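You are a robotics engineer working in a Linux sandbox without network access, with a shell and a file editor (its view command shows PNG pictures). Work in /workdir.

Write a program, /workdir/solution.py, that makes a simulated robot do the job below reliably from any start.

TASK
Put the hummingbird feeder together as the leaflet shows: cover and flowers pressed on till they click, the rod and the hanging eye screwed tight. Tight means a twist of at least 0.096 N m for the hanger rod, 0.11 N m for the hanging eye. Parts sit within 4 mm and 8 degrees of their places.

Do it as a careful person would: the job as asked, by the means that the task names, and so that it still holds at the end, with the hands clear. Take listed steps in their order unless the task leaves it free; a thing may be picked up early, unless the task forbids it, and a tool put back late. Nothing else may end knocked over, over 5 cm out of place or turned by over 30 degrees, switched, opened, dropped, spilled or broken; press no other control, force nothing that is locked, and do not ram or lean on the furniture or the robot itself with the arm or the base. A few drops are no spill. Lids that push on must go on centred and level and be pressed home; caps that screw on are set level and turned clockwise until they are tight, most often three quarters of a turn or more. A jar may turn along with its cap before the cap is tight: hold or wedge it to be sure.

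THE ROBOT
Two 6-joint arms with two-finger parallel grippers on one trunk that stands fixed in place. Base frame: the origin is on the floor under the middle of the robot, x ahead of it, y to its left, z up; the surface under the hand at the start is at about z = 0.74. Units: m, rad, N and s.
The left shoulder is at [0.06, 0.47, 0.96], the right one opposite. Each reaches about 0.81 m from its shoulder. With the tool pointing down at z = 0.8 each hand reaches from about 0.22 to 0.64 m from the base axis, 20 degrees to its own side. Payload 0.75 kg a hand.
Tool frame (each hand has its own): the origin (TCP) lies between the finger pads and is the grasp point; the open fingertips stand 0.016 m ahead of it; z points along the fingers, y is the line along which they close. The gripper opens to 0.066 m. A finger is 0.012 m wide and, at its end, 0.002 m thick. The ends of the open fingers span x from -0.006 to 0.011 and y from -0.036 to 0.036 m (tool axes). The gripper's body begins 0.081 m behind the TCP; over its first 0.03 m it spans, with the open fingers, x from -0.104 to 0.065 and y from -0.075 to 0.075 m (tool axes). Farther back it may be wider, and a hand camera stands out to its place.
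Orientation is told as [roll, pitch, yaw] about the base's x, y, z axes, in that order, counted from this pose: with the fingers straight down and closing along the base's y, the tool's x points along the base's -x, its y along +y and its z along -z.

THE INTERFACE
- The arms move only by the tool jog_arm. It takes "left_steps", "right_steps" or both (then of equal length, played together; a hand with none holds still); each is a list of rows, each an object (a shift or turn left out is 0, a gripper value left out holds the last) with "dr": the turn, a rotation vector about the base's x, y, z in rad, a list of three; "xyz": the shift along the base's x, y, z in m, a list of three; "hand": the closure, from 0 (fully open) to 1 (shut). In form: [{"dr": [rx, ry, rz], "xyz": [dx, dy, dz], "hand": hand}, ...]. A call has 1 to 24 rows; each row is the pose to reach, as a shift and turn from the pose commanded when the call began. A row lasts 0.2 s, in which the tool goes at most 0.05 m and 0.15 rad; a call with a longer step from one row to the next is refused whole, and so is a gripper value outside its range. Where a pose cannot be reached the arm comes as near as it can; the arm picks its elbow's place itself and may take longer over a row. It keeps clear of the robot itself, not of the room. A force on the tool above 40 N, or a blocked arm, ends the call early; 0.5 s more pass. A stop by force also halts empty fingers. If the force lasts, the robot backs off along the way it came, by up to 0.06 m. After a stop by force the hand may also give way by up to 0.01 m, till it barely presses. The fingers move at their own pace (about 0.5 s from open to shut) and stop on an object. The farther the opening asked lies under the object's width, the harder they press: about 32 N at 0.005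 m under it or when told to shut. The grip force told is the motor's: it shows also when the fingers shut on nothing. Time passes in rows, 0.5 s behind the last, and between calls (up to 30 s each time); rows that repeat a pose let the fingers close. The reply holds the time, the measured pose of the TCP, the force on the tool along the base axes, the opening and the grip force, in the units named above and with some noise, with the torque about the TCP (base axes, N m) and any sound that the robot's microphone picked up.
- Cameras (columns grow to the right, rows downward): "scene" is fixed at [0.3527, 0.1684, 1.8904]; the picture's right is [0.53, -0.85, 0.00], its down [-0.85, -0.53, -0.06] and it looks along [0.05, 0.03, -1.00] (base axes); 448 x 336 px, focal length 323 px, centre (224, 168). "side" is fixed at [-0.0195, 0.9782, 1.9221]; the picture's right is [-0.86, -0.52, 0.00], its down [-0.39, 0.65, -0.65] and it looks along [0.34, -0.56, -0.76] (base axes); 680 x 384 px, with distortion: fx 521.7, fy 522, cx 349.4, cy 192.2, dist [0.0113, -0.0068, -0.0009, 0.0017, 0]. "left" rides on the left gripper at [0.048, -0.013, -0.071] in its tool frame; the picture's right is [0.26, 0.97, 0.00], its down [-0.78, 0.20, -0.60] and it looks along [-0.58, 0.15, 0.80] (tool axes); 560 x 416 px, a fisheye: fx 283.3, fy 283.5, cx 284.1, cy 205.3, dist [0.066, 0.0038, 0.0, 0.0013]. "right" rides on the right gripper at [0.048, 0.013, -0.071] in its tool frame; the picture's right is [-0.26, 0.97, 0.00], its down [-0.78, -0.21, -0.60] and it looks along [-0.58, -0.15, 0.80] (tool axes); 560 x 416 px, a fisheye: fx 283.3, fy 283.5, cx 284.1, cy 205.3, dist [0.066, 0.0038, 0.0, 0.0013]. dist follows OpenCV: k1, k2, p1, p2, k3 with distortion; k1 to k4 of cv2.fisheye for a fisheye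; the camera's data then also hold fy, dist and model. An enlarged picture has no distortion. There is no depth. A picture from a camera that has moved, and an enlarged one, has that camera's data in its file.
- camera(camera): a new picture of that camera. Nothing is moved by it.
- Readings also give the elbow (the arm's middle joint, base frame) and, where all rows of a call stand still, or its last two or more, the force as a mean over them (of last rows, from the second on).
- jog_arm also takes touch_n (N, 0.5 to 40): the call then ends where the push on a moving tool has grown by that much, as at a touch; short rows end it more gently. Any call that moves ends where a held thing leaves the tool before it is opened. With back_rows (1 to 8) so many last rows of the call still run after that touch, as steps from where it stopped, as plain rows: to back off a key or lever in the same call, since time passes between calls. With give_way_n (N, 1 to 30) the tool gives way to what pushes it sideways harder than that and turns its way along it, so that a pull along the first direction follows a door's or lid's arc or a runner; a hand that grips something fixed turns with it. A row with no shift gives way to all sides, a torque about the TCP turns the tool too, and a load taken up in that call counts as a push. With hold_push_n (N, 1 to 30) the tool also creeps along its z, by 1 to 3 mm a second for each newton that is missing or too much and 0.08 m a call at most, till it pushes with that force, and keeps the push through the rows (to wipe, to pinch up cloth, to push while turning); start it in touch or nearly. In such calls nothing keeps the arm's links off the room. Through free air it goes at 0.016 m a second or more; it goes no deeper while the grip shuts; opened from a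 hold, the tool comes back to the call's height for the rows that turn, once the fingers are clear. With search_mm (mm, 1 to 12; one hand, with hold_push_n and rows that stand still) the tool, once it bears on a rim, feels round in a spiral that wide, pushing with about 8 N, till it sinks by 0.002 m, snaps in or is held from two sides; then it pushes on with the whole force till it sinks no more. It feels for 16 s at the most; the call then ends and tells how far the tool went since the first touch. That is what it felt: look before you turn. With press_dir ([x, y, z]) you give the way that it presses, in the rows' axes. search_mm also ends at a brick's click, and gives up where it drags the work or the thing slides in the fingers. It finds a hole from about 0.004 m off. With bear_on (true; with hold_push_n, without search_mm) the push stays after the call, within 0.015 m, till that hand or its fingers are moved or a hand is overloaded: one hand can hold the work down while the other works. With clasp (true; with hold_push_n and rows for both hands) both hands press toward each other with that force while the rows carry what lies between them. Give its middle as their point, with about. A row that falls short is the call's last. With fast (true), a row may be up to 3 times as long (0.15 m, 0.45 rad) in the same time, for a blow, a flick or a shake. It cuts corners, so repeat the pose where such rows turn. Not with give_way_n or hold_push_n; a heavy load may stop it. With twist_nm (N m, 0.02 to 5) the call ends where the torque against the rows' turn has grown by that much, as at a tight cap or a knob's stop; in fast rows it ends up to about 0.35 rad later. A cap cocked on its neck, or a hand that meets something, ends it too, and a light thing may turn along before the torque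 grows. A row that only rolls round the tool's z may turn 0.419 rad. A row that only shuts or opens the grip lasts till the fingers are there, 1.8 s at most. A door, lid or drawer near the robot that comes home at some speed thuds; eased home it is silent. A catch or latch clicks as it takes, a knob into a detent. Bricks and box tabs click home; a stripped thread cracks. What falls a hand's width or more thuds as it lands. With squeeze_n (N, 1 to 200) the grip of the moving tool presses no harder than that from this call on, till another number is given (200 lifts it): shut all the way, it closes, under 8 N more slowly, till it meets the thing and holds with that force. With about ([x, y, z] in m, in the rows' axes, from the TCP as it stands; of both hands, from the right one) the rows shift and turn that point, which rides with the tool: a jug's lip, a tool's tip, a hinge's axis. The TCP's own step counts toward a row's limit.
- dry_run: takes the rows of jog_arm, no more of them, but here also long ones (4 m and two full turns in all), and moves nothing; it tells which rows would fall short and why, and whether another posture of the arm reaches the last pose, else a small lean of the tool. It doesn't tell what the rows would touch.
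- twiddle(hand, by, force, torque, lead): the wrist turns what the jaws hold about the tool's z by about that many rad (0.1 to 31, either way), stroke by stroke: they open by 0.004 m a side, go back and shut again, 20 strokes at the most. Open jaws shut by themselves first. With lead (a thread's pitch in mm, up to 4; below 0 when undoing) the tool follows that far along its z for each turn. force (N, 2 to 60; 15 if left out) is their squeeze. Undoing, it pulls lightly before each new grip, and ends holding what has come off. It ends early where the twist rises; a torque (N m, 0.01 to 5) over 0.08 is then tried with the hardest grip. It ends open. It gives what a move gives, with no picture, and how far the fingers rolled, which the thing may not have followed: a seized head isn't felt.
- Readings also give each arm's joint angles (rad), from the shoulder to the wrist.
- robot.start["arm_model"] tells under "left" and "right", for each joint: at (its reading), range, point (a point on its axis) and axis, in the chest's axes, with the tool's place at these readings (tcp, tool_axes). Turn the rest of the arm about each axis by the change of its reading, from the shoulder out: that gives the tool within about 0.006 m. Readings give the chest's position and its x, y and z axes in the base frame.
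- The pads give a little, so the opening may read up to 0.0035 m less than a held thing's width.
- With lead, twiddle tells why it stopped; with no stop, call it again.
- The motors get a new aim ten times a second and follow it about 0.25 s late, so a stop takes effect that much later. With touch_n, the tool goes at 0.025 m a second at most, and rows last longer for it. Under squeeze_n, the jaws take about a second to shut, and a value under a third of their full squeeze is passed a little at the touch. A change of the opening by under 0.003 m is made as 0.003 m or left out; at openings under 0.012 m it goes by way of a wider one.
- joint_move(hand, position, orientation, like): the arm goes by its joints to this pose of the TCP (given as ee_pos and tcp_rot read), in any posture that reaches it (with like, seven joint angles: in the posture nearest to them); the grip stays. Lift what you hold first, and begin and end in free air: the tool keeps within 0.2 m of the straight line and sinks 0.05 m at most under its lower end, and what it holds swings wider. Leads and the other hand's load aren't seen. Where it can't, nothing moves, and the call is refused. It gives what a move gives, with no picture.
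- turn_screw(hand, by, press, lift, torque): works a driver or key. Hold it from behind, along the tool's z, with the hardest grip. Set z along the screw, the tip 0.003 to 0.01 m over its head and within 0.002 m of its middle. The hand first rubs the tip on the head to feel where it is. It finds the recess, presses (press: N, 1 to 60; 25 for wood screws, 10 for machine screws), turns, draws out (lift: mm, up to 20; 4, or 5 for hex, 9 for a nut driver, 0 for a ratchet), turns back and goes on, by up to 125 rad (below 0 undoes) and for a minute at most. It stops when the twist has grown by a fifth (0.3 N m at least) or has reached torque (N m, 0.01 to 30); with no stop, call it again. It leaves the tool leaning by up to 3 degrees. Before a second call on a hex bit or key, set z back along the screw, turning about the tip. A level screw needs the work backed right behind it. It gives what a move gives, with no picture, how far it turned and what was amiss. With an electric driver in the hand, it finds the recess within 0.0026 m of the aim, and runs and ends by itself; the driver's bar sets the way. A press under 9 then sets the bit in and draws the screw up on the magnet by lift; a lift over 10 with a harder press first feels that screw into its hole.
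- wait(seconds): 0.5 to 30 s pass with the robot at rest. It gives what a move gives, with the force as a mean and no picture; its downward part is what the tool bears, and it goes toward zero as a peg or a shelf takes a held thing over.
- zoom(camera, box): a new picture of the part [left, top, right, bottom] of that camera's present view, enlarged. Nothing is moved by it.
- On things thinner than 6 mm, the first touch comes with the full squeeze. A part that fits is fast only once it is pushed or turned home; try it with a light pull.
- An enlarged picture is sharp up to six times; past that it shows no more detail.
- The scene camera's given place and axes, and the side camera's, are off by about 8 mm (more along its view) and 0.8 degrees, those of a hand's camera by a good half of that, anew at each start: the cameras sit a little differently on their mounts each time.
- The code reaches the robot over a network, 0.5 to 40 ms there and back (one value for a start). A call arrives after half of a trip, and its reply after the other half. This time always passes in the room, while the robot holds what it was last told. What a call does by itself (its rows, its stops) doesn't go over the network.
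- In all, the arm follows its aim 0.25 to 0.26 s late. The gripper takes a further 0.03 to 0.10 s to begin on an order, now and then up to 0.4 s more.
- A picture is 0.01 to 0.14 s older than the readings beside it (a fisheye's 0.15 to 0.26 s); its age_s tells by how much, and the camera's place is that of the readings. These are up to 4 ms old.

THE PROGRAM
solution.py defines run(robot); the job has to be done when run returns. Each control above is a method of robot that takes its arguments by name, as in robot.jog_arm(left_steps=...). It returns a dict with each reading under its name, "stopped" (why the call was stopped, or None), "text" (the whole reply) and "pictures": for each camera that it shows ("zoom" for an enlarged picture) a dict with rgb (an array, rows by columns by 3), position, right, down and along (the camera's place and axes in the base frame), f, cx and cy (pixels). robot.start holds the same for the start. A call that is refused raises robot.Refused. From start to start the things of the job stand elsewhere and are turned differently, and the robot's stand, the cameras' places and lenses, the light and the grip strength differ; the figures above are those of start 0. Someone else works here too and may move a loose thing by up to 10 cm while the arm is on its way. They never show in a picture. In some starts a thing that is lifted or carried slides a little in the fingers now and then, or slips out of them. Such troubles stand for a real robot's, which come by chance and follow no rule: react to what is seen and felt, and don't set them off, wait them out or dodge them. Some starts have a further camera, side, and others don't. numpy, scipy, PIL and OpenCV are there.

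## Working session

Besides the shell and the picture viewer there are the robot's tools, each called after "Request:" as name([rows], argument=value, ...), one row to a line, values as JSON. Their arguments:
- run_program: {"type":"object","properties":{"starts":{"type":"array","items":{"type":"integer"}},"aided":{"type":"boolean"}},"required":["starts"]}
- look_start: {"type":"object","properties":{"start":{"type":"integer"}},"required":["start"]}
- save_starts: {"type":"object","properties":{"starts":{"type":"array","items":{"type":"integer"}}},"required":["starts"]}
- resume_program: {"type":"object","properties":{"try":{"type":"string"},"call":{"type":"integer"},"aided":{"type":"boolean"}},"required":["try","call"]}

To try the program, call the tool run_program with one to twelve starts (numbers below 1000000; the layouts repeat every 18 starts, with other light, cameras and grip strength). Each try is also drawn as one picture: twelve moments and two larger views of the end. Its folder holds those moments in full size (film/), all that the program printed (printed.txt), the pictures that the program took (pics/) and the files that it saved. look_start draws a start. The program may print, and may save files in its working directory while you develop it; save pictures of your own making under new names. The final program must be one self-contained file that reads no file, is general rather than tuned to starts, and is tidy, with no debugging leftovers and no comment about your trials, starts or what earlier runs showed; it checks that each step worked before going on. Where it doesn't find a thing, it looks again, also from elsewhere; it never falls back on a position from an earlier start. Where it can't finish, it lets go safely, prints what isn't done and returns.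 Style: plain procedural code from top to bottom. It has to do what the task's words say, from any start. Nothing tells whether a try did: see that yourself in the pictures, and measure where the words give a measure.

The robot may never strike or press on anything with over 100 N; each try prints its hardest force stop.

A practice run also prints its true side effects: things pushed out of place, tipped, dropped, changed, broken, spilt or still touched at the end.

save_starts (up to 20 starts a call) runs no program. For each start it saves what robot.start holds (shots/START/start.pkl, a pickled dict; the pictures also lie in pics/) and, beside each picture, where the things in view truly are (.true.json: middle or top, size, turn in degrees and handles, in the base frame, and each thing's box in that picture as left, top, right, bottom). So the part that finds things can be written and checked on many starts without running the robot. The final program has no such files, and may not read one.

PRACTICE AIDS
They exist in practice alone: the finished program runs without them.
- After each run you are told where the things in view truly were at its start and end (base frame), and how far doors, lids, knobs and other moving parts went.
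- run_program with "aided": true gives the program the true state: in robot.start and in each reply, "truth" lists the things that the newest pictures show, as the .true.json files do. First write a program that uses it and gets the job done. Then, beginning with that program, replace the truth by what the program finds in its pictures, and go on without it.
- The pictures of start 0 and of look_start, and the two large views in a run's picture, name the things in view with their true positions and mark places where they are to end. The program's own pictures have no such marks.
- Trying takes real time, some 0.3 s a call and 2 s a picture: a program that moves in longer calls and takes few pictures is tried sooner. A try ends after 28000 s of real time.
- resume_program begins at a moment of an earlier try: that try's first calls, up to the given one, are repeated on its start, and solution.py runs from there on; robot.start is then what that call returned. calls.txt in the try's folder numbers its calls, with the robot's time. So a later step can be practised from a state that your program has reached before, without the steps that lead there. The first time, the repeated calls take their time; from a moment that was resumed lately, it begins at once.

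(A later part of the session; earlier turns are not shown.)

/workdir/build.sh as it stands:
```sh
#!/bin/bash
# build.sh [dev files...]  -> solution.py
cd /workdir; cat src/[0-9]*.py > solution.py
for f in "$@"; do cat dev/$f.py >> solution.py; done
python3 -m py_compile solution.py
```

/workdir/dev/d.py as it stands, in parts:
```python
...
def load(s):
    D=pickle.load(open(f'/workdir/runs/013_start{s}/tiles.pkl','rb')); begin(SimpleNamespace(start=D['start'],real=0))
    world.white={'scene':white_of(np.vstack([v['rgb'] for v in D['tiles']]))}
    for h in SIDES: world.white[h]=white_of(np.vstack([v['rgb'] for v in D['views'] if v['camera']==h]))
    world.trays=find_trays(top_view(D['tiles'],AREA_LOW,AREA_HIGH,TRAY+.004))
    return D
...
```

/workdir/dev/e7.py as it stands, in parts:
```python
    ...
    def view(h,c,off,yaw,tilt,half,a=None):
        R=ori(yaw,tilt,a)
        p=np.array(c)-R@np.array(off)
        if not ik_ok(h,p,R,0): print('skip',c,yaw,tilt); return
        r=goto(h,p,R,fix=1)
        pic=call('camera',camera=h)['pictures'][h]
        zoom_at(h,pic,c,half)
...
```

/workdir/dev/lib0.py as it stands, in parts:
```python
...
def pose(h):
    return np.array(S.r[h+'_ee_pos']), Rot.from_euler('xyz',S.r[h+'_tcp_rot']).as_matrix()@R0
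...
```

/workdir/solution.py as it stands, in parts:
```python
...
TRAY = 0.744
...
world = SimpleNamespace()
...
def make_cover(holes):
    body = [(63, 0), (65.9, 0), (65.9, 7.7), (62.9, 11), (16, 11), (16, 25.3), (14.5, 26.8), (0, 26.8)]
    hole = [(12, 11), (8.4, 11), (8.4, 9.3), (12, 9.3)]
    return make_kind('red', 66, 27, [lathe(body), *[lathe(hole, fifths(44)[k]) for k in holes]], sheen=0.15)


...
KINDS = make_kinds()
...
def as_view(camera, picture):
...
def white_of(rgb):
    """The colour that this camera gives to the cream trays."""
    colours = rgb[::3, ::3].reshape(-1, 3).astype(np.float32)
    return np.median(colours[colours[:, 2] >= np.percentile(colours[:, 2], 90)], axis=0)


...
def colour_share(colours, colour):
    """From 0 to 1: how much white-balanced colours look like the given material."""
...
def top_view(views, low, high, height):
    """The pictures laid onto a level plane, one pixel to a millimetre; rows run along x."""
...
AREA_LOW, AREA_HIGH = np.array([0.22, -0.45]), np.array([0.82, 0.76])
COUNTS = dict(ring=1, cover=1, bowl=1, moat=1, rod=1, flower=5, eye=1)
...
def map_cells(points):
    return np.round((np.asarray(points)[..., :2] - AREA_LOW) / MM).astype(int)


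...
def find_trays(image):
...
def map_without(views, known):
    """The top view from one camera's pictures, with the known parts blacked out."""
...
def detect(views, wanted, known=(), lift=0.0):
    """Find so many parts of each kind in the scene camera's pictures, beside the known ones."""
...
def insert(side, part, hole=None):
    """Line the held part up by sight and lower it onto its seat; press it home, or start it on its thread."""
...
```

```bash
cd /workdir && cat src/70_steps.py src/80_run.py
```

```text
# ---------------------------------------------------------------- putting parts on the feeder

# height on the feeder's base part when home; how far above that a part first meets the feeder, and comes to rest (mm)
SEATS = dict(ring=(12.6, 21.4, 0), cover=(27.5, 6.5, 1.7), flower=(3.5, 7.5, 0.5), rod=(-4.2, 31, 7.6),
             moat=(100, 31.7, 0), eye=(124, 7.1, 4.1))
# The arm yields outward where it bears on a rim, so a part that comes from the near side slides into a close fit.
SWEEPS = dict(flower=4.5 * MM, moat=2.5 * MM, eye=4.5 * MM)


def seat_of(kind, hole=None):
    place = np.eye(4) if hole is None else fifths(0.044)[hole]
    return feeder_base().pose @ shifted(place, SEATS[kind][0] * MM * UP)


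def fetch(kind, holes=(None,)):
    """Take a part in the hand that can bring it home, by way of other places if need be; gives hand, part and hole."""
    seats = {hole: seat_of(kind, hole) for hole in holes}
    for part in sorted(loose(kind), key=lambda part: (not part.astray, gap(middle(part), middle(feeder_base())))):
        for _ in range(4):
            plan = plan_home(part, seats)
            relay = (kind in SWEEPS or plan.cost == np.inf) and plan_relay(part, seats, plan.cost - 0.7)
            note('PLAN', kind, round(plan.cost, 2), getattr(plan, 'side', ''), relay and (round(relay.cost, 2), relay.side, relay.place[:2, 3]))
            if relay:
                take(relay.side, part, relay.lean)
                set_down(relay.side, part, relay.place)
            elif plan.cost == np.inf:
                break
            else:
                if kind in ('ring', 'cover'):
                    look_down_on_feeder()
                take(plan.side, part, plan.lean)
                return plan.side, part, plan.key
    world.doubts += [middle(part) for part in loose(kind)]
    raise Trouble(f'no hand can bring the {kind} to the feeder' if loose(kind) else f'the {kind} is not to be seen')


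def sight(side, part, hole):
    """Look at the held part and at the feeder; gives the tool's pose that brings the part home, and the base's pose."""
    base, seat = feeder_base().pose, seat_of(part.kind, hole)
    (look_for_slide if part.kind == 'eye' else look_in_hand)(side, part)
    seen = base if part.kind == 'cover' else look_at_feeder(side, 0.0006 if part.kind == 'ring' else 0.004)
    point = seat[:3, 3] * (1, 1, 0) + min(seat[2, 3], base[2, 3] + 0.03) * UP
    return aimed(side, part, shifted(seat, apply(seen @ inverse(base), point) - point)), seen


def line_up(side, part, hole):
    """Hold the part a little over its seat; gives the tool's pose that brings it home."""
    for _ in range(3):
        carry_over(side, part, seat_of(part.kind, hole), (SEATS[part.kind][1] + 12) * MM,
                   STROKE_START if part.kind == 'eye' else None)
        goal, seen = sight(side, part, hole)
        feeder_is_at(seen)
        note('miss', 1000 * (tool(side) - goal)[:3, 3], np.degrees(turn_between(tool(side), goal)))
        if gap(tool(side)[:3, 3], goal[:3, 3]) < 0.005 and turn_between(tool(side), goal) < 0.08:
            break
    return goal


def rests(side, part, hole):
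    """Whether the held part is seen to be down on its seat."""
    goal = sight(side, part, hole)[0]
    miss = (tool(side) - goal)[:3, 3] - SEATS[part.kind][2] * MM * UP
    note('rests', 1000 * miss, np.degrees(turn_between(tool(side), goal)))
    return gap(miss, (0, 0)) < 0.0045 and miss[2] < 0.005 and turn_between(tool(side), goal) < 0.09


def clicked():
    return any(word in sound for sound in world.heard for word in ('snap', 'click'))


def pressed_home(side, part, hole):
    """Press harder and harder till the click, as long as the part is seen to rest on its seat."""
    for force in (10, 17, 24, 30, 30):
        if clicked() or force > 10 and not rests(side, part, hole):
            break
        press(side, force)
    press(side, 1)
    if force == 30 and not clicked():
        raise Trouble(f'the {part.kind} does not click')
    return clicked()


def insert(side, part, hole=None):
    """Line the held part up by sight and lower it onto its seat; press it home, or start it on its thread."""
    mouth, rest = np.array(SEATS[part.kind][1:]) * MM
    for attempt in range(8):
        goal = shifted(line_up(side, part, hole), (attempt > 1) * 0.0012 * heading(2.4 * attempt))
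        inward = unit((world.arms[side].shoulder - goal[:3, 3]) * (1, 1, 0))
        settle(side, shifted(goal, (mouth + 0.005) * UP + SWEEPS.get(part.kind, 0) * inward), 0.0015)
        world.heard = []
        lower(side, shifted(goal, (mouth - 0.0045) * UP))
        home = clicked() or tool(side)[2, 3] < goal[2, 3] + mouth - 0.0012
        if home and part.kind == 'eye':
            home = catches(side, part)
        elif home:
            if not clicked():
                lower(side, shifted(goal, (rest - 0.0015) * UP))
            finish = pressed_home if part.kind in ('flower', 'cover') else rests
            home = tool(side)[2, 3] < goal[2, 3] + rest + 0.005 and finish(side, part, hole)
        note('z', 1000 * (tool(side) - goal)[:3, 3], home)
        if home:
            return
        check_grip(side, part)
        line_to(side, shifted(tool(side), (goal[2, 3] + mouth + 0.012 - tool(side)[2, 3]) * UP), 0.01)
    raise Trouble(f'the {part.kind} does not go onto its seat')


def leave_on_feeder(side, part, hole=None):
    seat = shifted(seat_of(part.kind, hole), part.to_go * UP)
    part.pose = aimed(side, part, seat) @ inverse(part.grip.pose)
    part.seated, part.astray, part.hole = True, False, hole
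    let_go(side, part)


def seen_home(kind):
    """Look round the seat of a part and tell whether it rests there; one that lies there awry counts as astray."""
    seat = seat_of(kind)
    part = new_part(kind, shifted(seat, SEATS[kind][2] * MM * UP), astray=True)
    world.parts, score = [other for other in world.parts if other.kind != kind] + [part], 0
    try:
        part.pose, score = best_pose(look_round(kind, middle(part)), kind, middle(part)[None], stray_axes(kind, [0]))
    finally:
        world.parts = world.parts if score > 0.2 else world.parts[:-1]
    off = (part.pose - seat)[:3, 3]
    part.to_go = np.clip(off[2], 0, SEATS[kind][2] * MM)
    if score > 0.2 and np.linalg.norm(off - part.to_go * UP) < 0.006 and part.pose[2, 2] > np.cos(0.09):
        part.pose = frame(turn(UP * np.arctan2(part.pose[1, 0], part.pose[0, 0])), seat[:3, 3] + part.to_go * UP)
        part.seated, part.astray = True, False
    return part.seated


# ---------------------------------------------------------------- screwing

# twist asked for, pitch, and height of the fingertips on the part
THREADS = dict(rod=(0.096, 1.25 * MM, 94 * MM), eye=(0.11, 1.0 * MM, 4 * MM))
STROKE_START, STROKE_END = -2.5, 2.2
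TWIST_MARGIN = 0.06


def check_shank(side, part):
    """The rod and the eye are turned where they are equally thick; one that gets away has to be looked for anew."""
    if not holds(side, 0.018, 0.003):
        part.seated = False
        raise Trouble(f'the {part.kind} is not between the fingers')


def roll(side, axis, angles, force, **options):
    """Turn the hand about its axis while it pushes; gives the twist that it then bears, and whether it was stopped."""
    reply = push(side, [dict(dr=(axis * angle).tolist()) for angle in angles], force, **options)
    note('roll', round(angles[-1], 2), round(joints(side)[5], 2), 1000 * tool(side)[:3, 3], round(-axis @ reply[side + '_moment'], 3), reply[side + '_force'], opening(side), reply['stopped'], world.heard)
    return -axis @ reply[side + '_moment'], bool(reply['stopped'])


def stroke(side, part, wanted, force):
    """Turn the held part on while pressing the feeder onto the table; tells whether it bore the wanted twist."""
    axis = forward(side, world.arms[side].command)[:3, 2]
    while joints(side)[5] < STROKE_END - 0.3:
        angle = min(STROKE_END - joints(side)[5], 3.0)
        angles = np.linspace(0, angle, int(angle / 0.16) + 2)[1:]
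        borne, stopped = roll(side, axis, [*angles, angle, angle, angle], force, twist_nm=0.1)
        check_shank(side, part)
        if stopped or borne > 0.1:
            twists = [1.0, 1.0]
            while len(twists) < 11 and max(twists[-2:]) > 0.09:
                twists.append(roll(side, axis, [0.04, 0.08, 0.08, 0.08, 0.08], force + 3)[0])
                check_shank(side, part)
                if sum(twist > wanted for twist in twists[2:]) == 2:
                    return True
            if len(twists) == 11:
                return False
    return False


def turn_on(side, part):
    """Give the held part one stroke, and keep count of how far it still has to go."""
    wanted, pitch, _ = THREADS[part.kind]
    start = joints(side)[5]
    tight = stroke(side, part, wanted + TWIST_MARGIN, 5 + 4 * np.clip(-part.to_go / pitch, 0, 1.5))
    part.to_go -= (joints(side)[5] - start) / (2 * np.pi) * pitch
    part.tight = tight and part.to_go < 2 * pitch
    note('STROKE', tight, 1000 * part.to_go)
    press(side, 1)


def catches(side, eye):
    """Give the eye its first stroke and a light pull; it has not caught if the feeder is seen to stay behind."""
    eye.to_go = SEATS['eye'][2] * MM
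    turn_on(side, eye)
    start, before = tool(side), look_at_feeder(side, 0.006, -1)
    line_to(side, shifted(start, 0.012 * UP), 0.004)
    rise = (tool(side) - start)[:3, 3]
    view = close_view(side, box_of(the('cover'), 0.012))
    after, score = max((fit([view], 'cover', shifted(before, share * rise), (0.01, 0.01, 0.02, 0.005, 0.005, 0.002),
                            reaches(view, the('cover'), 0.005)) for share in (0, 1)), key=lambda result: result[1])
    note('pull', 1000 * rise, round(score, 2), 1000 * (after - before)[:3, 3], view=view, parts=[('cover', after)])
    lower(side, shifted(start, 0.001 * UP))
    return score < 0.2 or after[2, 3] - before[2, 3] > min(0.4 * rise[2], rise[2] - 0.004)


def upright_pose(part):
    """The left tool straight over a part that is on its way down its thread, with the wrist wound back."""
    point = apply(seat_of(part.kind), (0, 0, max(part.to_go, 0) + THREADS[part.kind][2] + TIP[2]))
    T = frame(tool_axes(np.arctan2(part.pose[1, 1], part.pose[0, 1])), point)
    wrist = joints_for('left', T)[5]
    wound = (wrist - STROKE_START + 0.2) % np.pi + STROKE_START - 0.2 if part.kind == 'eye' else STROKE_START
    return T @ frame(turn(UP * (wound - wrist)))


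def screw_tight(part):
    """Turn a part that stands on its thread with the left hand, stroke by stroke, until it is tight."""
    withdraw('right')
    set_opening('left', 0.046)
    travel('left', shifted(upright_pose(part), 0.05 * UP))
    while not part.tight and part.to_go > -3 * THREADS[part.kind][1]:
        feeder_is_at(look_at_feeder('left', 0.006))
        settle('left', upright_pose(part), 0.001, 0.0025)
        set_opening('left', 0)
        note('regrip', 1000 * (tool('left') - upright_pose(part))[:3, 3], opening('left'), 1000 * feeder_base().pose[:2, 3])
        check_shank('left', part)
        before = part.to_go
        turn_on('left', part)
        yaw = np.arctan2(tool('left')[1, 1], tool('left')[0, 1])
        part.pose = frame(turn(UP * yaw), apply(seat_of(part.kind), max(part.to_go, 0) * UP))
        set_opening('left', 0.046)
        line_to('left', shifted(tool('left'), (0.05 if part.tight else 0.012) * UP))
        if not part.tight:
            swing_to('left', np.r_[joints('left')[:5], joints_for('left', upright_pose(part))[5]])
            if before - part.to_go < 0.2 * THREADS[part.kind][1]:
                raise Trouble(f'the {part.kind} sticks on its thread')
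    if not part.tight:
        part.to_go = 0.0
        raise Trouble(f'the {part.kind} does not come tight')


# ---------------------------------------------------------------- the steps of the leaflet

def move_to(part, spots):
    """Stand a part on the handiest of the spots."""
    seats = {k: resting_at(part.kind, spot, righted(part)) for k, spot in enumerate(spots)}
    plan = plan_move(part, picks_of(part, grip_leans(part)), seats)
    if plan.cost == np.inf:
        raise Trouble(f'no hand can move the {part.kind}')
    take(plan.side, part, plan.lean)
    set_down(plan.side, part, plan.place)


def place_bowl():
    """Clear a place where the arms can work well, and stand the bowl there."""
    bowl, world.site = the('bowl'), choose_site()
    note('SITE', world.site, site_cost(world.site))
    for part in world.parts:
        if part is not bowl and part_gap(part, world.site) < 0.099:
            move_to(part, handy_spots(part, SIDES, 10))
    if gap(world.site, middle(bowl)) > 0.015 or bowl.astray:
        move_to(bowl, [world.site])
    bowl.pose = resting_at('bowl', middle(bowl)[:2], np.eye(3))
    bowl.seated = True


def bring_back():
    """Return a feeder that has been moved out of easy reach to its site; once the ring is on, draw it by that."""
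    point = middle(feeder_base())
    worse = {side: shoulder_gap(side, point) - shoulder_gap(side, world.site) for side in SIDES}
    if not seated('ring') and gap(point, world.site) > 0.02:
        place_bowl()
    elif shoulder_gap('left', point) > 0.545 and worse['left'] > 0.02 or not seated('cover') and worse['right'] > 0.025:
        take('left', the('ring'), 0.0)
        world.arms['left'].load = None
        line_to('left', shifted(tool('left'), (*(world.site - point[:2]), 0.001)), 0.005)
        let_go('left', the('ring'))
        look_over_table()


def put_on(kind):
    """Lay the ring or the moat on its ledge."""
    side, part, _ = fetch(kind)
    insert(side, part)
    leave_on_feeder(side, part)
    if not seen_home(kind):
        raise Trouble(f'the {kind} does not lie on its seat')


def open_holes():
    return [hole for hole in range(5) if all(part.hole != hole for part in world.parts)]


def press_on(kind):
    """Press the cover or one flower on till it clicks."""
    if kind == 'flower' and world.feeder_moved:
        look_down_on_feeder()
    side, part, hole = fetch(kind, open_holes() if kind == 'flower' else [None])
    insert(side, part, hole)
    leave_on_feeder(side, part, hole)
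    KINDS['cover'] = make_cover(open_holes())
    world.feeder_moved = kind == 'cover'


def screw_on(kind):
    """Set the rod or the eye on its thread, if it is not there yet, and turn it tight."""
    if not seated(kind):
        side, part, _ = fetch(kind)
        if kind == 'eye':
            look_in_hand(side, part)
        part.to_go = SEATS[kind][2] * MM
        insert(side, part)
        leave_on_feeder(side, part)
    screw_tight(the(kind))


# ---------------------------------------------------------------- the job

STEPS = dict(bowl=('stand the bowl in a free place', lambda _: place_bowl()), ring=('put the ring on', put_on),
             cover=('press the cover on', press_on), flower=('press the flowers in', press_on),
             rod=('screw the rod in', screw_on), moat=('put the moat on', put_on), eye=('screw the eye on', screw_on))
TRIES = 14


def begin(robot):
    world.robot, world.reading, world.lenses = robot, robot.start, robot.start['pictures']
    world.arms = {side: describe_arm(robot.start, side) for side in SIDES}
    for side in SIDES:
        guess_command(side, 0)
    world.scene_errors, world.white, world.fixed = np.zeros(6), {}, np.zeros((0, 3))
    world.parts, world.trays, world.heard, world.failed, world.doubts = [], [], [], [], []
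    world.bare, world.site, world.feeder_moved = np.ones(map_cells(AREA_HIGH), bool), np.zeros(2), False
    KINDS['cover'] = make_cover(range(5))


def free_hand(side):
    """After a trouble: put what the hand still holds on a free place, and draw the fingers clear."""
    arm = world.arms[side]
    part = arm.load
    if part and holds(side, part.grip.width):
        line_to(side, raised(side, tool(side), tool(side)[2, 3] + 0.035), 0.01)
        cloud, upright = obstacles(part), righted(part)
        fingers = upright @ part.grip.pose[:3, 2]
        steeper = unit(np.cross(fingers, -UP)) * angle_between(fingers, -UP)
        places = [resting_at(part.kind, spot, turn(share * steeper) @ upright) for share in (0, 0.2, 0.4, 0.7, 1)
                  for spot in handy_spots(part, {'left', side}, 16)]
        reachable = (place for place in places if best_drop(side, part.kind, part.grip, place, cloud, 0.0)[0] < np.inf)
        set_down(side, part, next(reachable, part.rest))
    elif not arm.parked:
        arm.load = None
        set_opening(side, min(OPEN, opening(side) + 0.012))
        line_to(side, raised(side, tool(side), tool(side)[2, 3] + 0.05))


def persist(name, step):
    """Do a step; after a trouble free the hands and begin it anew."""
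    for count in range(TRIES):
        try:
            for side in SIDES if count else ():
                free_hand(side)
            return step()
        except (Trouble, world.robot.Refused) as trouble:
            print(f'Trying to {name}: {trouble}')
            note('TROUBLE', name, trouble)
    raise Trouble(f'could not {name}')


def missing(kind):
    return len(loose(kind)) + len(seated(kind)) < COUNTS[kind]


def do_step(kind):
    """Look over the table, search for a part that is missing, and put one part of this kind in its place."""
    look_over_table()
    if seated():
        bring_back()
    if missing(kind) and kind in ('ring', 'rod', 'moat', 'eye'):
        seen_home(kind)
    if missing(kind):
        search_for(kind)
    if kind in to_do():
        STEPS[kind][1](kind)


def to_do():
    return [kind for kind in STEPS if sum(part.tight or kind not in THREADS for part in seated(kind)) < COUNTS[kind]]


def run(robot):
    begin(robot)
    try:
        persist('find the parts', learn_errors)
        while to_do():
            kind = to_do()[0]
            note('STEP', kind)
            persist(STEPS[kind][0], lambda: do_step(kind))
    except Trouble as trouble:
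        print(f'Giving up: {trouble}. Not done:', '; '.join(STEPS[kind][0] for kind in to_do()))
    for side in SIDES:
        for finish in (free_hand, withdraw) if to_do() else (withdraw,):
            try:
                finish(side)
            except (Trouble, robot.Refused) as trouble:
                print(f'Clearing the {side} hand: {trouble}')
```

```bash
cd /workdir && cat src/60_plan.py src/66_handle.py
```

```text
# ---------------------------------------------------------------- planning grips

STEEP = (-50, -45, -40, -30, -20, -10, 0, 10, 20, 30, 40, 45, 50, 55)
ASLANT = (-50, -45, -40, 40, 45, 50, 55)
# For each way that a part may rest: the height of the grip on it, how far the fingertips' lowest corner reaches past
# that, the width there (all in mm), and the tool's leans from the part's axis (degrees).
HOLDS = {('bowl', 'upright'): (26, 9, 17.4, STEEP[3:10]),
         ('ring', 'upright'): (7.3, 4.5, 4.5, (0,)),
         ('cover', 'upright'): (21, 7, 32, STEEP),
         ('flower', 'upright'): (20, 6.5, 26.3, STEEP),
         ('flower', 'lying'): (20, 6.5, 26.3, ASLANT),
         ('flower', 'inverted'): (11, 6.5, 21.7, [180 - lean for lean in ASLANT]),
         ('rod', 'lying'): (46, 4.3, 18, (-90, -80, -70, -60, -55, -50, -45)),
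         ('moat', 'upright'): (13, 8, 50, STEEP),
         ('moat', 'lying'): (13, 8, 50, ASLANT),
         ('moat', 'inverted'): (8, 8, 50, [180 - lean for lean in ASLANT]),
         ('eye', 'upright'): (11, 6, 17.6, STEEP),
         ('eye', 'lying'): (10, 5, 17.6, (-60, -55, 60, 65, 70))}
# Within these leans the hand's camera sees both the part and its seat well; the eye is turned in the same grip.
HOME_LEANS = dict(flower=(-20, 20), moat=(0, 30), eye=(0, 0))
GRIP_YAWS = dict(eye=(90, 270), flower=range(18, 360, 36), ring=range(54, 360, 72))
GAPE = 0.014
HOVER = 0.045


def attitude(pose):
    return 'upright' if pose[2, 2] > 0.7 else 'inverted' if pose[2, 2] < -0.7 else 'lying'


def grip_leans(part):
    return np.radians(HOLDS.get((part.kind, attitude(part.pose)), [()])[-1])


def grip_at(part, yaw, lean, depth):
    """The tool's pose in the part's axes, and the part's width there; a depth under 1 is a shallower grip."""
    height, past, width = np.array(HOLDS[part.kind, attitude(part.pose)][:3]) * (1, depth, 1) * MM
    R = tool_axes(yaw, lean)
    slender = part.kind in ('rod', 'eye') and attitude(part.pose) == 'lying'
    down = (np.sign(lean) * heading(yaw) if slender else np.sign(R[2, 2]) * UP) @ R
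    aside = np.tanh(10 * down[0]) * max(0, 0.0065 - past / (abs(down[0]) + down[2]))
    ahead = (past - (TIP_HALF - abs(aside)) * abs(down[0])) / down[2]
    point = height * UP + (0.092 * heading(yaw - np.pi / 2) if part.kind == 'ring' else 0)
    offset = (0 if part.kind == 'eye' and not slender else -TIP[0] - aside, 0, ahead - TIP[2])
    return SimpleNamespace(pose=frame(R, point + R @ offset), width=width, cost=2 * (1 - depth))


def pinch_at(part, yaw, lean):
    """A grip across the body of a part however it lies, best along or across its axis."""
    R, shape = part.pose[:3, :3].T @ tool_axes(yaw, lean), KINDS[part.kind]
    point = (0.008 if part.kind == 'eye' else shape.height / 2) * UP
    points = (shape.cloud - point) @ R
    across = points[np.abs(points[:, 0]) < TIP_HALF + 0.002, 1]
    point = point + R[:, 1] * (across.max() + across.min()) / 2
    return SimpleNamespace(pose=frame(R, point + R @ (-TIP[0], 0, 0.004 - TIP[2])), width=np.ptp(across),
                           cost=abs(np.sin(2 * np.arccos(R[2, 1]))))


def grips(part, lean):
    """The grips with this lean from the part's axis; with no lean, pinches from above."""
    if lean is None:
        pinches = [pinch_at(part, *angles) for angles in product(np.radians(range(0, 360, 10)), (-0.3, 0, 0.3, 0.6))]
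        return [pinch for pinch in pinches if pinch.width + GAPE < OPEN]
    if attitude(part.pose) == 'lying':
        yaws = np.arctan2(part.pose[2, 1], part.pose[2, 0]) + np.radians(np.r_[-20:21:5, 160:201:5])
    else:
        yaws = np.radians(GRIP_YAWS.get(part.kind, range(0, 360, 15)))
    return [grip_at(part, yaw, lean, depth) for yaw in yaws for depth in (1, 0.6)]


def posture_cost(side, T, wrist):
    """How awkward it is for the arm to come down to the pose T; inf where it cannot."""
    cost, lean = 0.0, angle_between(T[:3, 2], -UP)
    for height in (0, HOVER):
        q = joints_for(side, shifted(T, height * UP))
        if lean > 1.1 or not within_limits(q):
            return np.inf
        cost = max(cost, 0.3 * abs(q[3]) + 1.5 * max(0, 0.9 - q[2]) + 1.5 * max(0, 0.7 - q[4]))
    failures = sum(gap(T[:3, 3], failed[:3, 3]) < 0.02 and turn_between(T, failed) < 0.5 for failed in world.failed)
    return cost + failures ** 4 + 0.06 * abs(q[5] - wrist) + 0.7 * lean ** 2 + 0.15 * lean


def crowding_cost(T, width, cloud):
    """How narrowly the hand clears the cloud as it comes down to T and closes to width; inf where it does not."""
    room = min(clearance(shifted(T, height * UP), min(width + gape, OPEN), cloud)
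               for height, gape in ((0, 0), (0, GAPE), (0.015, GAPE), (0.03, GAPE)))
    return 40 * max(0, 0.01 - room) if room > 0.0015 else np.inf


def view_cost(kind, T):
    """A flower is lined up best with the hand's camera over the middle of the cover."""
    return 0.12 * (1 - unit(T[:2, 0]) @ unit(world.site - T[:2, 3])) if kind == 'flower' else 0.0


def cheapest(side, choices, cloud, wrist=0.0):
    """The cost and the name of the best of the choices, each a name, the tool's pose, a width and an own cost."""
    costs = [posture_cost(side, T, wrist) + own for _, T, _, own in choices]
    best = np.inf, None
    for k in np.argsort(costs):
        if costs[k] < best[0]:
            name, T, width, _ = choices[k]
            best = min(best, (costs[k] + crowding_cost(T, width, cloud), name), key=lambda choice: choice[0])
    return best


def best_pick(side, part, lean, cloud):
    return cheapest(side, [(grip, part.pose @ grip.pose, grip.width, grip.cost) for grip in grips(part, lean)], cloud)


def best_drop(side, kind, grip, seat, cloud, wrist):
    """The cost, and the part's pose, for setting it on a seat, turned there as suits the arm."""
    if attitude(seat) == 'lying' and kind != 'eye':
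        spin = np.arctan2(seat[2, 1], seat[2, 0]) - np.arctan2(-grip.pose[1, 2], -grip.pose[0, 2])
        seat = seat @ frame(turn(UP * spin))
    centre = frame(None, apply(seat, (0, 0, KINDS[kind].height / 2)))
    poses = [centre @ frame(turn(UP * yaw)) @ inverse(centre) @ seat for yaw in np.radians(np.arange(0, 360, 12))]
    choices = [(pose, pose @ grip.pose, grip.width - 0.002, view_cost(kind, pose @ grip.pose)) for pose in poses]
    return cheapest(side, choices, cloud, wrist)


def picks_of(part, leans):
    """The best grip of each hand with each lean, the cheapest first."""
    cloud = obstacles(part)
    return sorted(((*best_pick(side, part, lean, cloud), side, lean) for side in SIDES for lean in leans),
                  key=lambda pick: pick[0])


def plan_move(part, picks, seats, care=1):
    """The cheapest way to take the part to one of the seats, with so much care for the posture there."""
    cloud, best = obstacles(part), SimpleNamespace(cost=np.inf)
    for (cost, grip, side, lean), (key, seat) in product(picks, seats.items()):
        if cost < best.cost:
            more, place = best_drop(side, part.kind, grip, seat, cloud, joints_for(side, part.pose @ grip.pose)[5])
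            if cost + care * more < best.cost:
                best = SimpleNamespace(cost=cost + care * more, side=side, lean=lean, key=key, place=place)
    return best


def plan_home(part, seats):
    """The plan for taking a part straight to the feeder."""
    low, high = np.radians(HOME_LEANS.get(part.kind, (-90, 90)))
    return plan_move(part, picks_of(part, [lean for lean in grip_leans(part) if low <= lean <= high]), seats, 2)


# ---------------------------------------------------------------- choosing places

def part_gap(part, spots):
    """How far the spots are from a part's side."""
    axis = apply(part.pose, np.linspace(0, KINDS[part.kind].height, 8)[:, None] * UP)
    return np.linalg.norm(spots[..., None, :2] - axis[:, :2], axis=-1).min(axis=-1) - KINDS[part.kind].radius


def free_spots(parts, room, inland, apart):
    """Level places with so much room, so far from the table's edge, and so far apart from the parts."""
    spots = AREA_LOW + np.argwhere(((world.room > room) & (world.inland > inland))[::10, ::10]) * 10 * MM
    for part in parts:
        spots = spots[part_gap(part, spots) > apart]
    return spots


def shoulder_gap(side, spots):
    return np.linalg.norm(spots[..., :2] - world.arms[side].shoulder[:2], axis=-1)


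def nearer_side(point):
    return min(SIDES, key=lambda side: shoulder_gap(side, point))


def resting_at(kind, spot, R):
    """The pose, with the axes R, in which a part rests with its middle over the spot."""
    shape = KINDS[kind]
    height = support(np.r_[spot, 0]) - (shape.cloud @ R[2]).min()
    return frame(R, (*(spot - R[:2, 2] * shape.height / 2), height))


def righted(part):
    """The axes in which to set a part down. An inverted one is first laid on its side; a lying eye is raised
    far enough to settle onto its base."""
    axis = part.pose[:3, 2]
    tilt = np.degrees(angle_between(axis, UP))
    wanted = dict(upright=0, lying=20 * (part.kind == 'eye'), inverted=100)[attitude(part.pose)]
    wanted = 90 if part.kind == 'rod' else wanted
    return turn(heading(np.arctan2(axis[1], axis[0]) + np.pi / 2) * np.radians(wanted - tilt)) @ part.pose[:3, :3]


def site_cost(spots):
    """The left arm has to stand upright over the feeder; the right one should reach it as well as may be."""
    return shoulder_gap('right', spots) + 10 * np.maximum(0, np.abs(shoulder_gap('left', spots) - 0.45) - 0.06)


def choose_site():
    """Where to build the feeder: the ring has room there, once the small parts have made way."""
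    large = loose('ring') + loose('cover') + loose('rod')
    for room, apart in ((0.085, 0.125), (0.078, 0.11), (0.07, 0.1)):
        spots = free_spots(large, room, 0.11, apart)
        if len(spots) and site_cost(spots).min() < 1.1:
            return spots[site_cost(spots).argmin()]
    raise Trouble('there is no room for the feeder')


def handy_spots(part, sides, count):
    """So many free places for a part, within easy reach of these arms; no two are close together."""
    radius = KINDS[part.kind].height / 2 if part.kind == 'rod' else KINDS[part.kind].radius
    others = [other for other in world.parts if other is not part]
    spots = free_spots(others, radius + 0.008, radius + 0.035, radius + 0.03)
    spots, chosen = spots[np.linalg.norm(spots - world.site, axis=1) > radius + 0.125], []
    for spot in spots[np.argsort(np.max([np.abs(shoulder_gap(side, spots) - 0.42) for side in sides], axis=0))]:
        if len(chosen) < count and all(gap(spot, other) > 0.025 for other in chosen):
            chosen.append(spot)
    return chosen


def plan_relay(part, seats, limit):
    """The plan for first putting a part down elsewhere, righted if it can be, if the whole way then costs under limit.

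    A place from which no hand can bring it home counts as the better, the nearer it is to the left arm."""
    start, best, compared = part.pose, None, 0
    limit = limit if part.astray else min(limit, 10.6 + 10 * shoulder_gap('left', middle(part)))
    spots = handy_spots(part, SIDES, 12) + handy_spots(part, ['left'], 3)
    spots += handy_spots(part, ['right'], 2 * part.astray)
    ways = [(righted(part), grip_leans(part))] + [(start[:3, :3], [None])] * part.astray
    for axes, leans in ways:
        picks = [] if best and best.cost < 16 else picks_of(part, leans)
        for spot in spots:
            plan = plan_move(part, picks, {0: resting_at(part.kind, spot, axes)})
            if plan.cost + 0.6 < limit and compared < 5:
                part.pose = plan.place
                onward = plan_home(part, seats).cost
                part.pose, compared = start, compared + (onward < np.inf)
                cost = plan.cost + min(onward, 10 + 10 * shoulder_gap('left', spot))
                if cost < limit:
                    best, limit = plan, cost
    return best


# ---------------------------------------------------------------- taking, carrying and setting down

def bears(side):
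    """Whether more pushes up on the tool than the joints' friction would account for."""
    return world.reading[side + '_force'][2] > 5.5


def lower(side, goal):
    """Go down to the pose goal in stages that the arm's springiness takes up; tells whether the tool got there."""
    for _ in range(10):
        depth = tool(side)[2, 3] - goal[2, 3]
        end = between(tool(side), goal, 0.008 / depth) if depth > 0.011 else goal
        line_to(side, end, 0.005)
        lag = tool(side)[2, 3] - end[2, 3]
        note('lower', round(1000 * depth, 1), 1000 * (tool(side) - end)[:3, 3], world.reading[side + '_force'])
        if lag > (0.002 if bears(side) else 0.005):
            return False
        if depth <= 0.011:
            return True
    return False


def press(side, force):
    start = tool(side)  # dev
    push(side, [dict(xyz=[0, 0, 0])] * 6, force)
    note('press', force, 1000 * (tool(side) - start)[:3, 3], world.reading['stopped'], world.reading[side + '_force'], world.heard)


def holds(side, width, play=0.004):
    return opening(side) > 0.0012 and abs(opening(side) + 0.001 - width) < play


def check_grip(side, part):
    if not holds(side, part.grip.width):
        raise Trouble(f'the {part.kind} is not between the fingers')


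def pick_grip(side, part, lean, *planned):
    cost, grip = best_pick(side, part, lean, obstacles(part))
    if not np.isfinite(cost):
        world.failed += planned
        raise Trouble(f'the {side} hand cannot get at the {part.kind}')
    return grip


def take(side, part, lean):
    """Come down over a part, look at it once more, and close the fingers on it."""
    note('TAKE', part.kind, side, lean and round(np.degrees(lean)), 1000 * middle(part), attitude(part.pose))
    withdraw(SIDES[side == 'left'])
    set_opening(side, OPEN)
    planned = part.pose @ pick_grip(side, part, lean).pose
    travel(side, shifted(planned, HOVER * UP))
    look_at(side, part)
    part.grip = pick_grip(side, part, lean, planned)
    goal = part.pose @ part.grip.pose
    set_opening(side, part.grip.width + GAPE)
    if turn_between(tool(side), goal) > 0.1:
        travel(side, shifted(goal, HOVER * UP))
    settle(side, shifted(goal, 0.015 * UP), 0.002)
    world.failed.append(goal)
    world.doubts.append(middle(part))
    lower(side, goal)
    if tool(side)[2, 3] > goal[2, 3] + 0.004 and bears(side):
        raise Trouble(f'the fingers met something beside the {part.kind}')
    settle(side, goal, 0.0014, 0.002)
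    set_opening(side, 0)
    note('grip', 1000 * (tool(side) - goal)[:3, 3], opening(side), part.grip.width)
    if not holds(side, part.grip.width, 0.012 if lean is None else 0.003):
        raise Trouble(f'the fingers missed the {part.kind}')
    world.failed.pop()
    world.doubts.pop()
    off = inverse(goal) @ tool(side)
    off[1, 3] = 0
    part.grip.pose, part.grip.width = part.grip.pose @ off, opening(side) + 0.001
    world.arms[side].load, part.rest = part, part.pose


def aimed(side, part, seat):
    """The tool's pose that puts the held part on the seat, turned about the upright as it is now."""
    centre = frame(None, (0, 0, KINDS[part.kind].height / 2))
    offset = (tool(side) @ inverse(part.grip.pose))[:3, :3] @ seat[:3, :3].T
    yaw = np.arctan2(offset[1, 0] - offset[0, 1], offset[0, 0] + offset[1, 1])
    return frame(turn(UP * yaw) @ seat[:3, :3], (seat @ centre)[:3, 3]) @ inverse(centre) @ part.grip.pose


def carry_over(side, part, seat, height, wrist=None):
    """Bring the held part to a height over the seat; gives the pose that it will have there."""
    cost, place = best_drop(side, part.kind, part.grip, seat, obstacles(part), wrist or joints(side)[5])
    if not np.isfinite(cost):
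        raise Trouble(f'the {side} hand cannot bring the {part.kind} to its place')
    goal = shifted(place @ part.grip.pose, height * UP)
    here = tool(side)
    if gap(here[:3, 3], goal[:3, 3]) < 0.025 and turn_between(here, goal) < 0.25 and here[2, 3] > goal[2, 3] - 0.006:
        line_to(side, goal)
    else:
        line_to(side, shifted(here, 0.02 * UP), 0.01)
        travel(side, goal, part)
    check_grip(side, part)
    return place


def let_go(side, part):
    """Open the fingers on a part that rests, and draw them away."""
    width = np.ptp(KINDS['eye'].cloud @ part.grip.pose[:3, 1]) if part.kind == 'eye' else part.grip.width
    set_opening(side, min(OPEN, width + 0.012))
    world.arms[side].load = None
    away = -tool(side)[:3, 2] * 0.05 + 0.01 * UP if part.seated and part.kind == 'rod' else HOVER * UP
    line_to(side, shifted(tool(side), away))


def set_down(side, part, place):
    """Put the held part on the table or a tray, and see where it has come to rest."""
    place = carry_over(side, part, place, 0.015)
    with suppress(Trouble):
        look_in_hand(side, part)
    if turn_between(tool(side), aimed(side, part, place)) > 0.08:
        place = carry_over(side, part, place, 0.015)
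    goal = aimed(side, part, place)
    lower(side, shifted(goal, -0.003 * UP))
    check_grip(side, part)
    part.pose = shifted(goal @ inverse(part.grip.pose), (tool(side) - goal)[:3, 3] * (1, 1, 0))
    part.astray = bool(abs(part.pose[2, 2] - (part.kind != 'rod')) > 0.07)
    if not part.astray:
        R = righted(part)
        part.pose = resting_at(part.kind, part.pose[:2, 3] + R[:2, 2] * KINDS[part.kind].height / 2, R)
    let_go(side, part)
    set_opening(side, OPEN)
    if part.astray:
        look_how_it_lies(part)
    else:
        look_at(side, part)
```

```bash
cd /workdir && cut -c1-150 runs/060_start316/calls.txt | sed -n 1,20p; cut -c1-150 runs/060_start316/calls.txt | sed -n 115,200p; cat runs/060_start316/pics/008_zoom.json; cat final.py
```

```text
1 0.8 s joint_move
2 6.1 s jog_arm
3 7.4 s jog_arm
4 8.1 s joint_move
5 13.0 s jog_arm
6 13.1 s zoom
7 13.1 s zoom
8 13.1 s zoom
9 13.1 s zoom
10 13.1 s zoom
11 13.1 s zoom
12 13.1 s zoom
13 13.1 s zoom
14 21.9 s jog_arm
15 22.9 s wait
16 22.9 s camera
17 27.2 s jog_arm
18 28.3 s wait
19 28.3 s camera
20 33.6 s jog_arm
115 186.1 s zoom
116 187.8 s zoom
117 187.8 s zoom
118 187.9 s zoom
119 187.9 s zoom
120 187.9 s zoom
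121 187.9 s zoom
122 187.9 s zoom
123 187.9 s zoom
124 191.7 s jog_arm
125 196.3 s jog_arm
126 197.3 s wait
127 197.3 s camera
128 200.8 s jog_arm
129 201.8 s wait
130 201.8 s camera
131 205.8 s jog_arm
132 206.8 s wait
133 206.8 s camera
134 212.4 s jog_arm
135 213.1 s jog_arm
136 218.3 s jog_arm
137 219.3 s wait
138 219.3 s camera
139 221.8 s jog_arm
140 222.8 s wait
141 222.8 s camera
142 226.8 s jog_arm
143 227.8 s wait
144 227.8 s camera
145 233.6 s jog_arm
146 235.3 s jog_arm
147 236.1 s jog_arm
148 241.4 s jog_arm
149 243.1 s jog_arm
150 244.1 s wait
151 244.1 s camera
152 247.7 s jog_arm
153 248.7 s wait
154 248.7 s camera
155 252.6 s jog_arm
156 253.6 s wait
157 253.6 s camera
158 259.5 s jog_arm
159 261.4 s jog_arm
160 262.1 s jog_arm
161 267.5 s jog_arm
162 268.2 s jog_arm
163 269.2 s wait
164 269.2 s camera
165 270.2 s jog_arm
166 274.4 s jog_arm
167 275.4 s wait
168 275.4 s camera
169 280.3 s jog_arm
170 281.3 s wait
171 281.3 s camera
172 284.7 s jog_arm
173 285.7 s wait
174 285.7 s camera
175 290.3 s jog_arm
176 291.0 s jog_arm
177 296.5 s jog_arm
178 299.6 s jog_arm
179 300.6 s wait
180 300.6 s camera
181 306.0 s jog_arm
182 310.9 s jog_arm
183 311.9 s wait
184 311.9 s camera
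185 317.3 s jog_arm
186 322.4 s jog_arm
187 323.4 s wait
188 323.5 s camera
189 325.3 s jog_arm
190 330.7 s jog_arm
191 334.2 s jog_arm
192 334.9 s jog_arm
193 338.6 s jog_arm
194 339.6 s wait
195 339.6 s camera
196 342.2 s jog_arm
197 343.2 s wait
198 343.2 s camera
199 347.1 s jog_arm
200 348.1 s wait
{"position": [0.8262, 0.1823, 1.7764], "right": [-0.2899, 0.9571, 0.0], "down": [0.8818, 0.2671, -0.3888], "along": [-0.3721, -0.1127, -0.9213], "f": 870.4, "cx": 481.9, "cy": 243.7, "age_s": 0.032}"""src/*.py -> solution.py without the development notes; lists unused names and long lines."""
import ast, glob, re, collections
s=''.join(open(f).read() for f in sorted(glob.glob('/workdir/src/[0-9]*.py')))
s=re.sub(r'^ *(for view in views: )?note\(.*\n','',s,flags=re.M)
s=re.sub(r'^.*# dev\n','',s,flags=re.M)
s=re.sub(r',places=places,found=found.*\)\n',')\n',s)
s=re.sub(r'\n{4,}','\n\n\n',s).rstrip()+'\n'
open('/workdir/solution.py','w').write(s)
tree=ast.parse(s)
loads=collections.Counter(n.id for n in ast.walk(tree) if isinstance(n,ast.Name) and isinstance(n.ctx,ast.Load))
for node in tree.body:
    names=[node.name] if isinstance(node,(ast.FunctionDef,ast.ClassDef)) else [n.id for n in ast.walk(node) if isinstance(n,ast.Name) and isinstance(n.ctx,ast.Store)] if isinstance(node,ast.Assign) else [a.asname or a.name for a in node.names] if isinstance(node,(ast.Import,ast.ImportFrom)) else []
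    for name in names:
        if not loads[name] and name!='run': print('unused global',name)
for f in [n for n in ast.walk(tree) if isinstance(n,ast.FunctionDef)]:
    used={n.id for n in ast.walk(f) if isinstance(n,ast.Name) and isinstance(n.ctx,ast.Load)}
    stored={n.id for n in ast.walk(f) if isinstance(n,ast.Name) and isinstance(n.ctx,ast.Store)}|{a.arg for a in f.args.args}
    for name in stored-used-{'_'}: print('unused local',f.name,name)
import builtins
defined={n.id for n in ast.walk(tree) if isinstance(n,ast.Name) and isinstance(n.ctx,ast.Store)}|{n.name for n in ast.walk(tree) if isinstance(n,(ast.FunctionDef,ast.ClassDef,ast.ExceptHandler))}|{n.arg for n in ast.walk(tree) if isinstance(n,ast.arg)}|{n.asname or n.name for n in ast.walk(tree) if isinstance(n,ast.alias)}|set(dir(builtins))
print('undefined',set(loads)-defined)
attrs=collections.Counter((n.attr,type(n.ctx).__name__) for n in ast.walk(tree) if isinstance(n,ast.Attribute))
print('attributes never read',[a for a,c in attrs if c=='Store' and not attrs[a,'Load']])
for k,l in enumerate(s.splitlines()):
    if len(l)>120: print(k+1,len(l),l)
print(len(s.splitlines()),'lines')
```

Request:
save_starts(starts=[316])

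```text
shots/316: start.pkl, pics/000_scene.true.json, pics/000_right.true.json, pics/000_left.true.json, pics/000_side.true.json
```

```bash
cd /workdir && ./build.sh && cat > dev/t316.py <<'EOF'
import sys,json,pickle; sys.path.insert(0,'/workdir'); sys.path.insert(0,'/workdir/dev')
import solution as S
from solution import *
from PIL import Image
np.set_printoptions(precision=2,suppress=True,linewidth=170)
S.note=lambda *a,**k: print(*a)
def show(ims,cols,name='m',w=None):
    ims=[(np.clip(i,0,1.15)*220).astype(np.uint8) if i.dtype!=np.uint8 else i for i in ims]
    if w: ims=[cv2.resize(i,(w,int(w*i.shape[0]/i.shape[1])),interpolation=cv2.INTER_AREA) for i in ims]
    H=max(i.shape[0] for i in ims); W=max(i.shape[1] for i in ims); out=np.zeros((H*((len(ims)+cols-1)//cols),W*cols,3),np.uint8)
    for k,i in enumerate(ims): out[k//cols*H:k//cols*H+i.shape[0],k%cols*W:k%cols*W+i.shape[1]]=i
    cv2.imwrite(f'/workdir/pics/{name}.png',out[:,:,::-1])
def tiles(run,first):
    import glob,os
    files=sorted(glob.glob(f'/workdir/runs/{run}/pics/*_zoom.json'),key=lambda f:int(os.path.basename(f).split('_')[0]))[first:first+8]
    out=[]
    for f in files:
        p=json.load(open(f)); p['rgb']=np.array(Image.open(f[:-5]+'.png').convert('RGB'))
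        out.append(as_view('scene',p))
    return out
def reset():
    world.scene_errors, world.white, world.fixed = np.zeros(6), {}, np.zeros((0, 3))
    world.parts, world.trays, world.heard, world.failed, world.doubts = [], [], [], [], []
    world.bare, world.site, world.feeder_moved = np.ones(map_cells(AREA_HIGH), bool), np.zeros(2), False
    KINDS['cover'] = make_cover(range(5))
def prep(run):
    reset(); views=tiles(run,0)
    world.white['scene'] = white_of(np.vstack([view['rgb'] for view in views]))
    world.trays = find_trays(top_view(views, AREA_LOW, AREA_HIGH, TRAY + 0.004))
    return views
if __name__=='__main__':
    views=prep('060_start316'); print(world.white)
    found=detect(views,COUNTS)
    print([(p.kind,(1000*p.pose[:3,3]).round()) for p in found])
    im=map_without(views,[])
    show([im,np.dstack([colour_share(im,'red'),colour_share(im,'gold'),colour_share(im,'clear')])],1)
    for t in json.load(open('/workdir/shots/316/pics/000_scene.true.json')): print(t)
EOF
python3 dev/t316.py 2>&1 | cut -c1-260; cp old/final_058.py solution.py
```

```text
{'scene': array([218., 214., 207.], dtype=float32)}
detect ring [np.float64(0.83)]
detect cover [np.float64(0.9)]
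detect bowl [np.float64(-0.13), np.float64(-0.27), np.float64(0.09)]
detect moat [np.float64(0.82), np.float64(-0.87)]
detect rod [np.float64(0.62)]
detect flower [np.float64(0.68), np.float64(0.77), np.float64(0.98), np.float64(0.89), np.float64(0.95), np.float64(0.06)]
detect eye [np.float64(0.8)]
[('ring', array([485., 458., 745.])), ('cover', array([ 604., -102.,  744.])), ('moat', array([ 681., -226.,  744.])), ('rod', array([647., 560., 753.])), ('flower', array([ 419., -138.,  744.])), ('flower', array([462., -77., 744.])), ('flower', array([409., 
time_s
things
```

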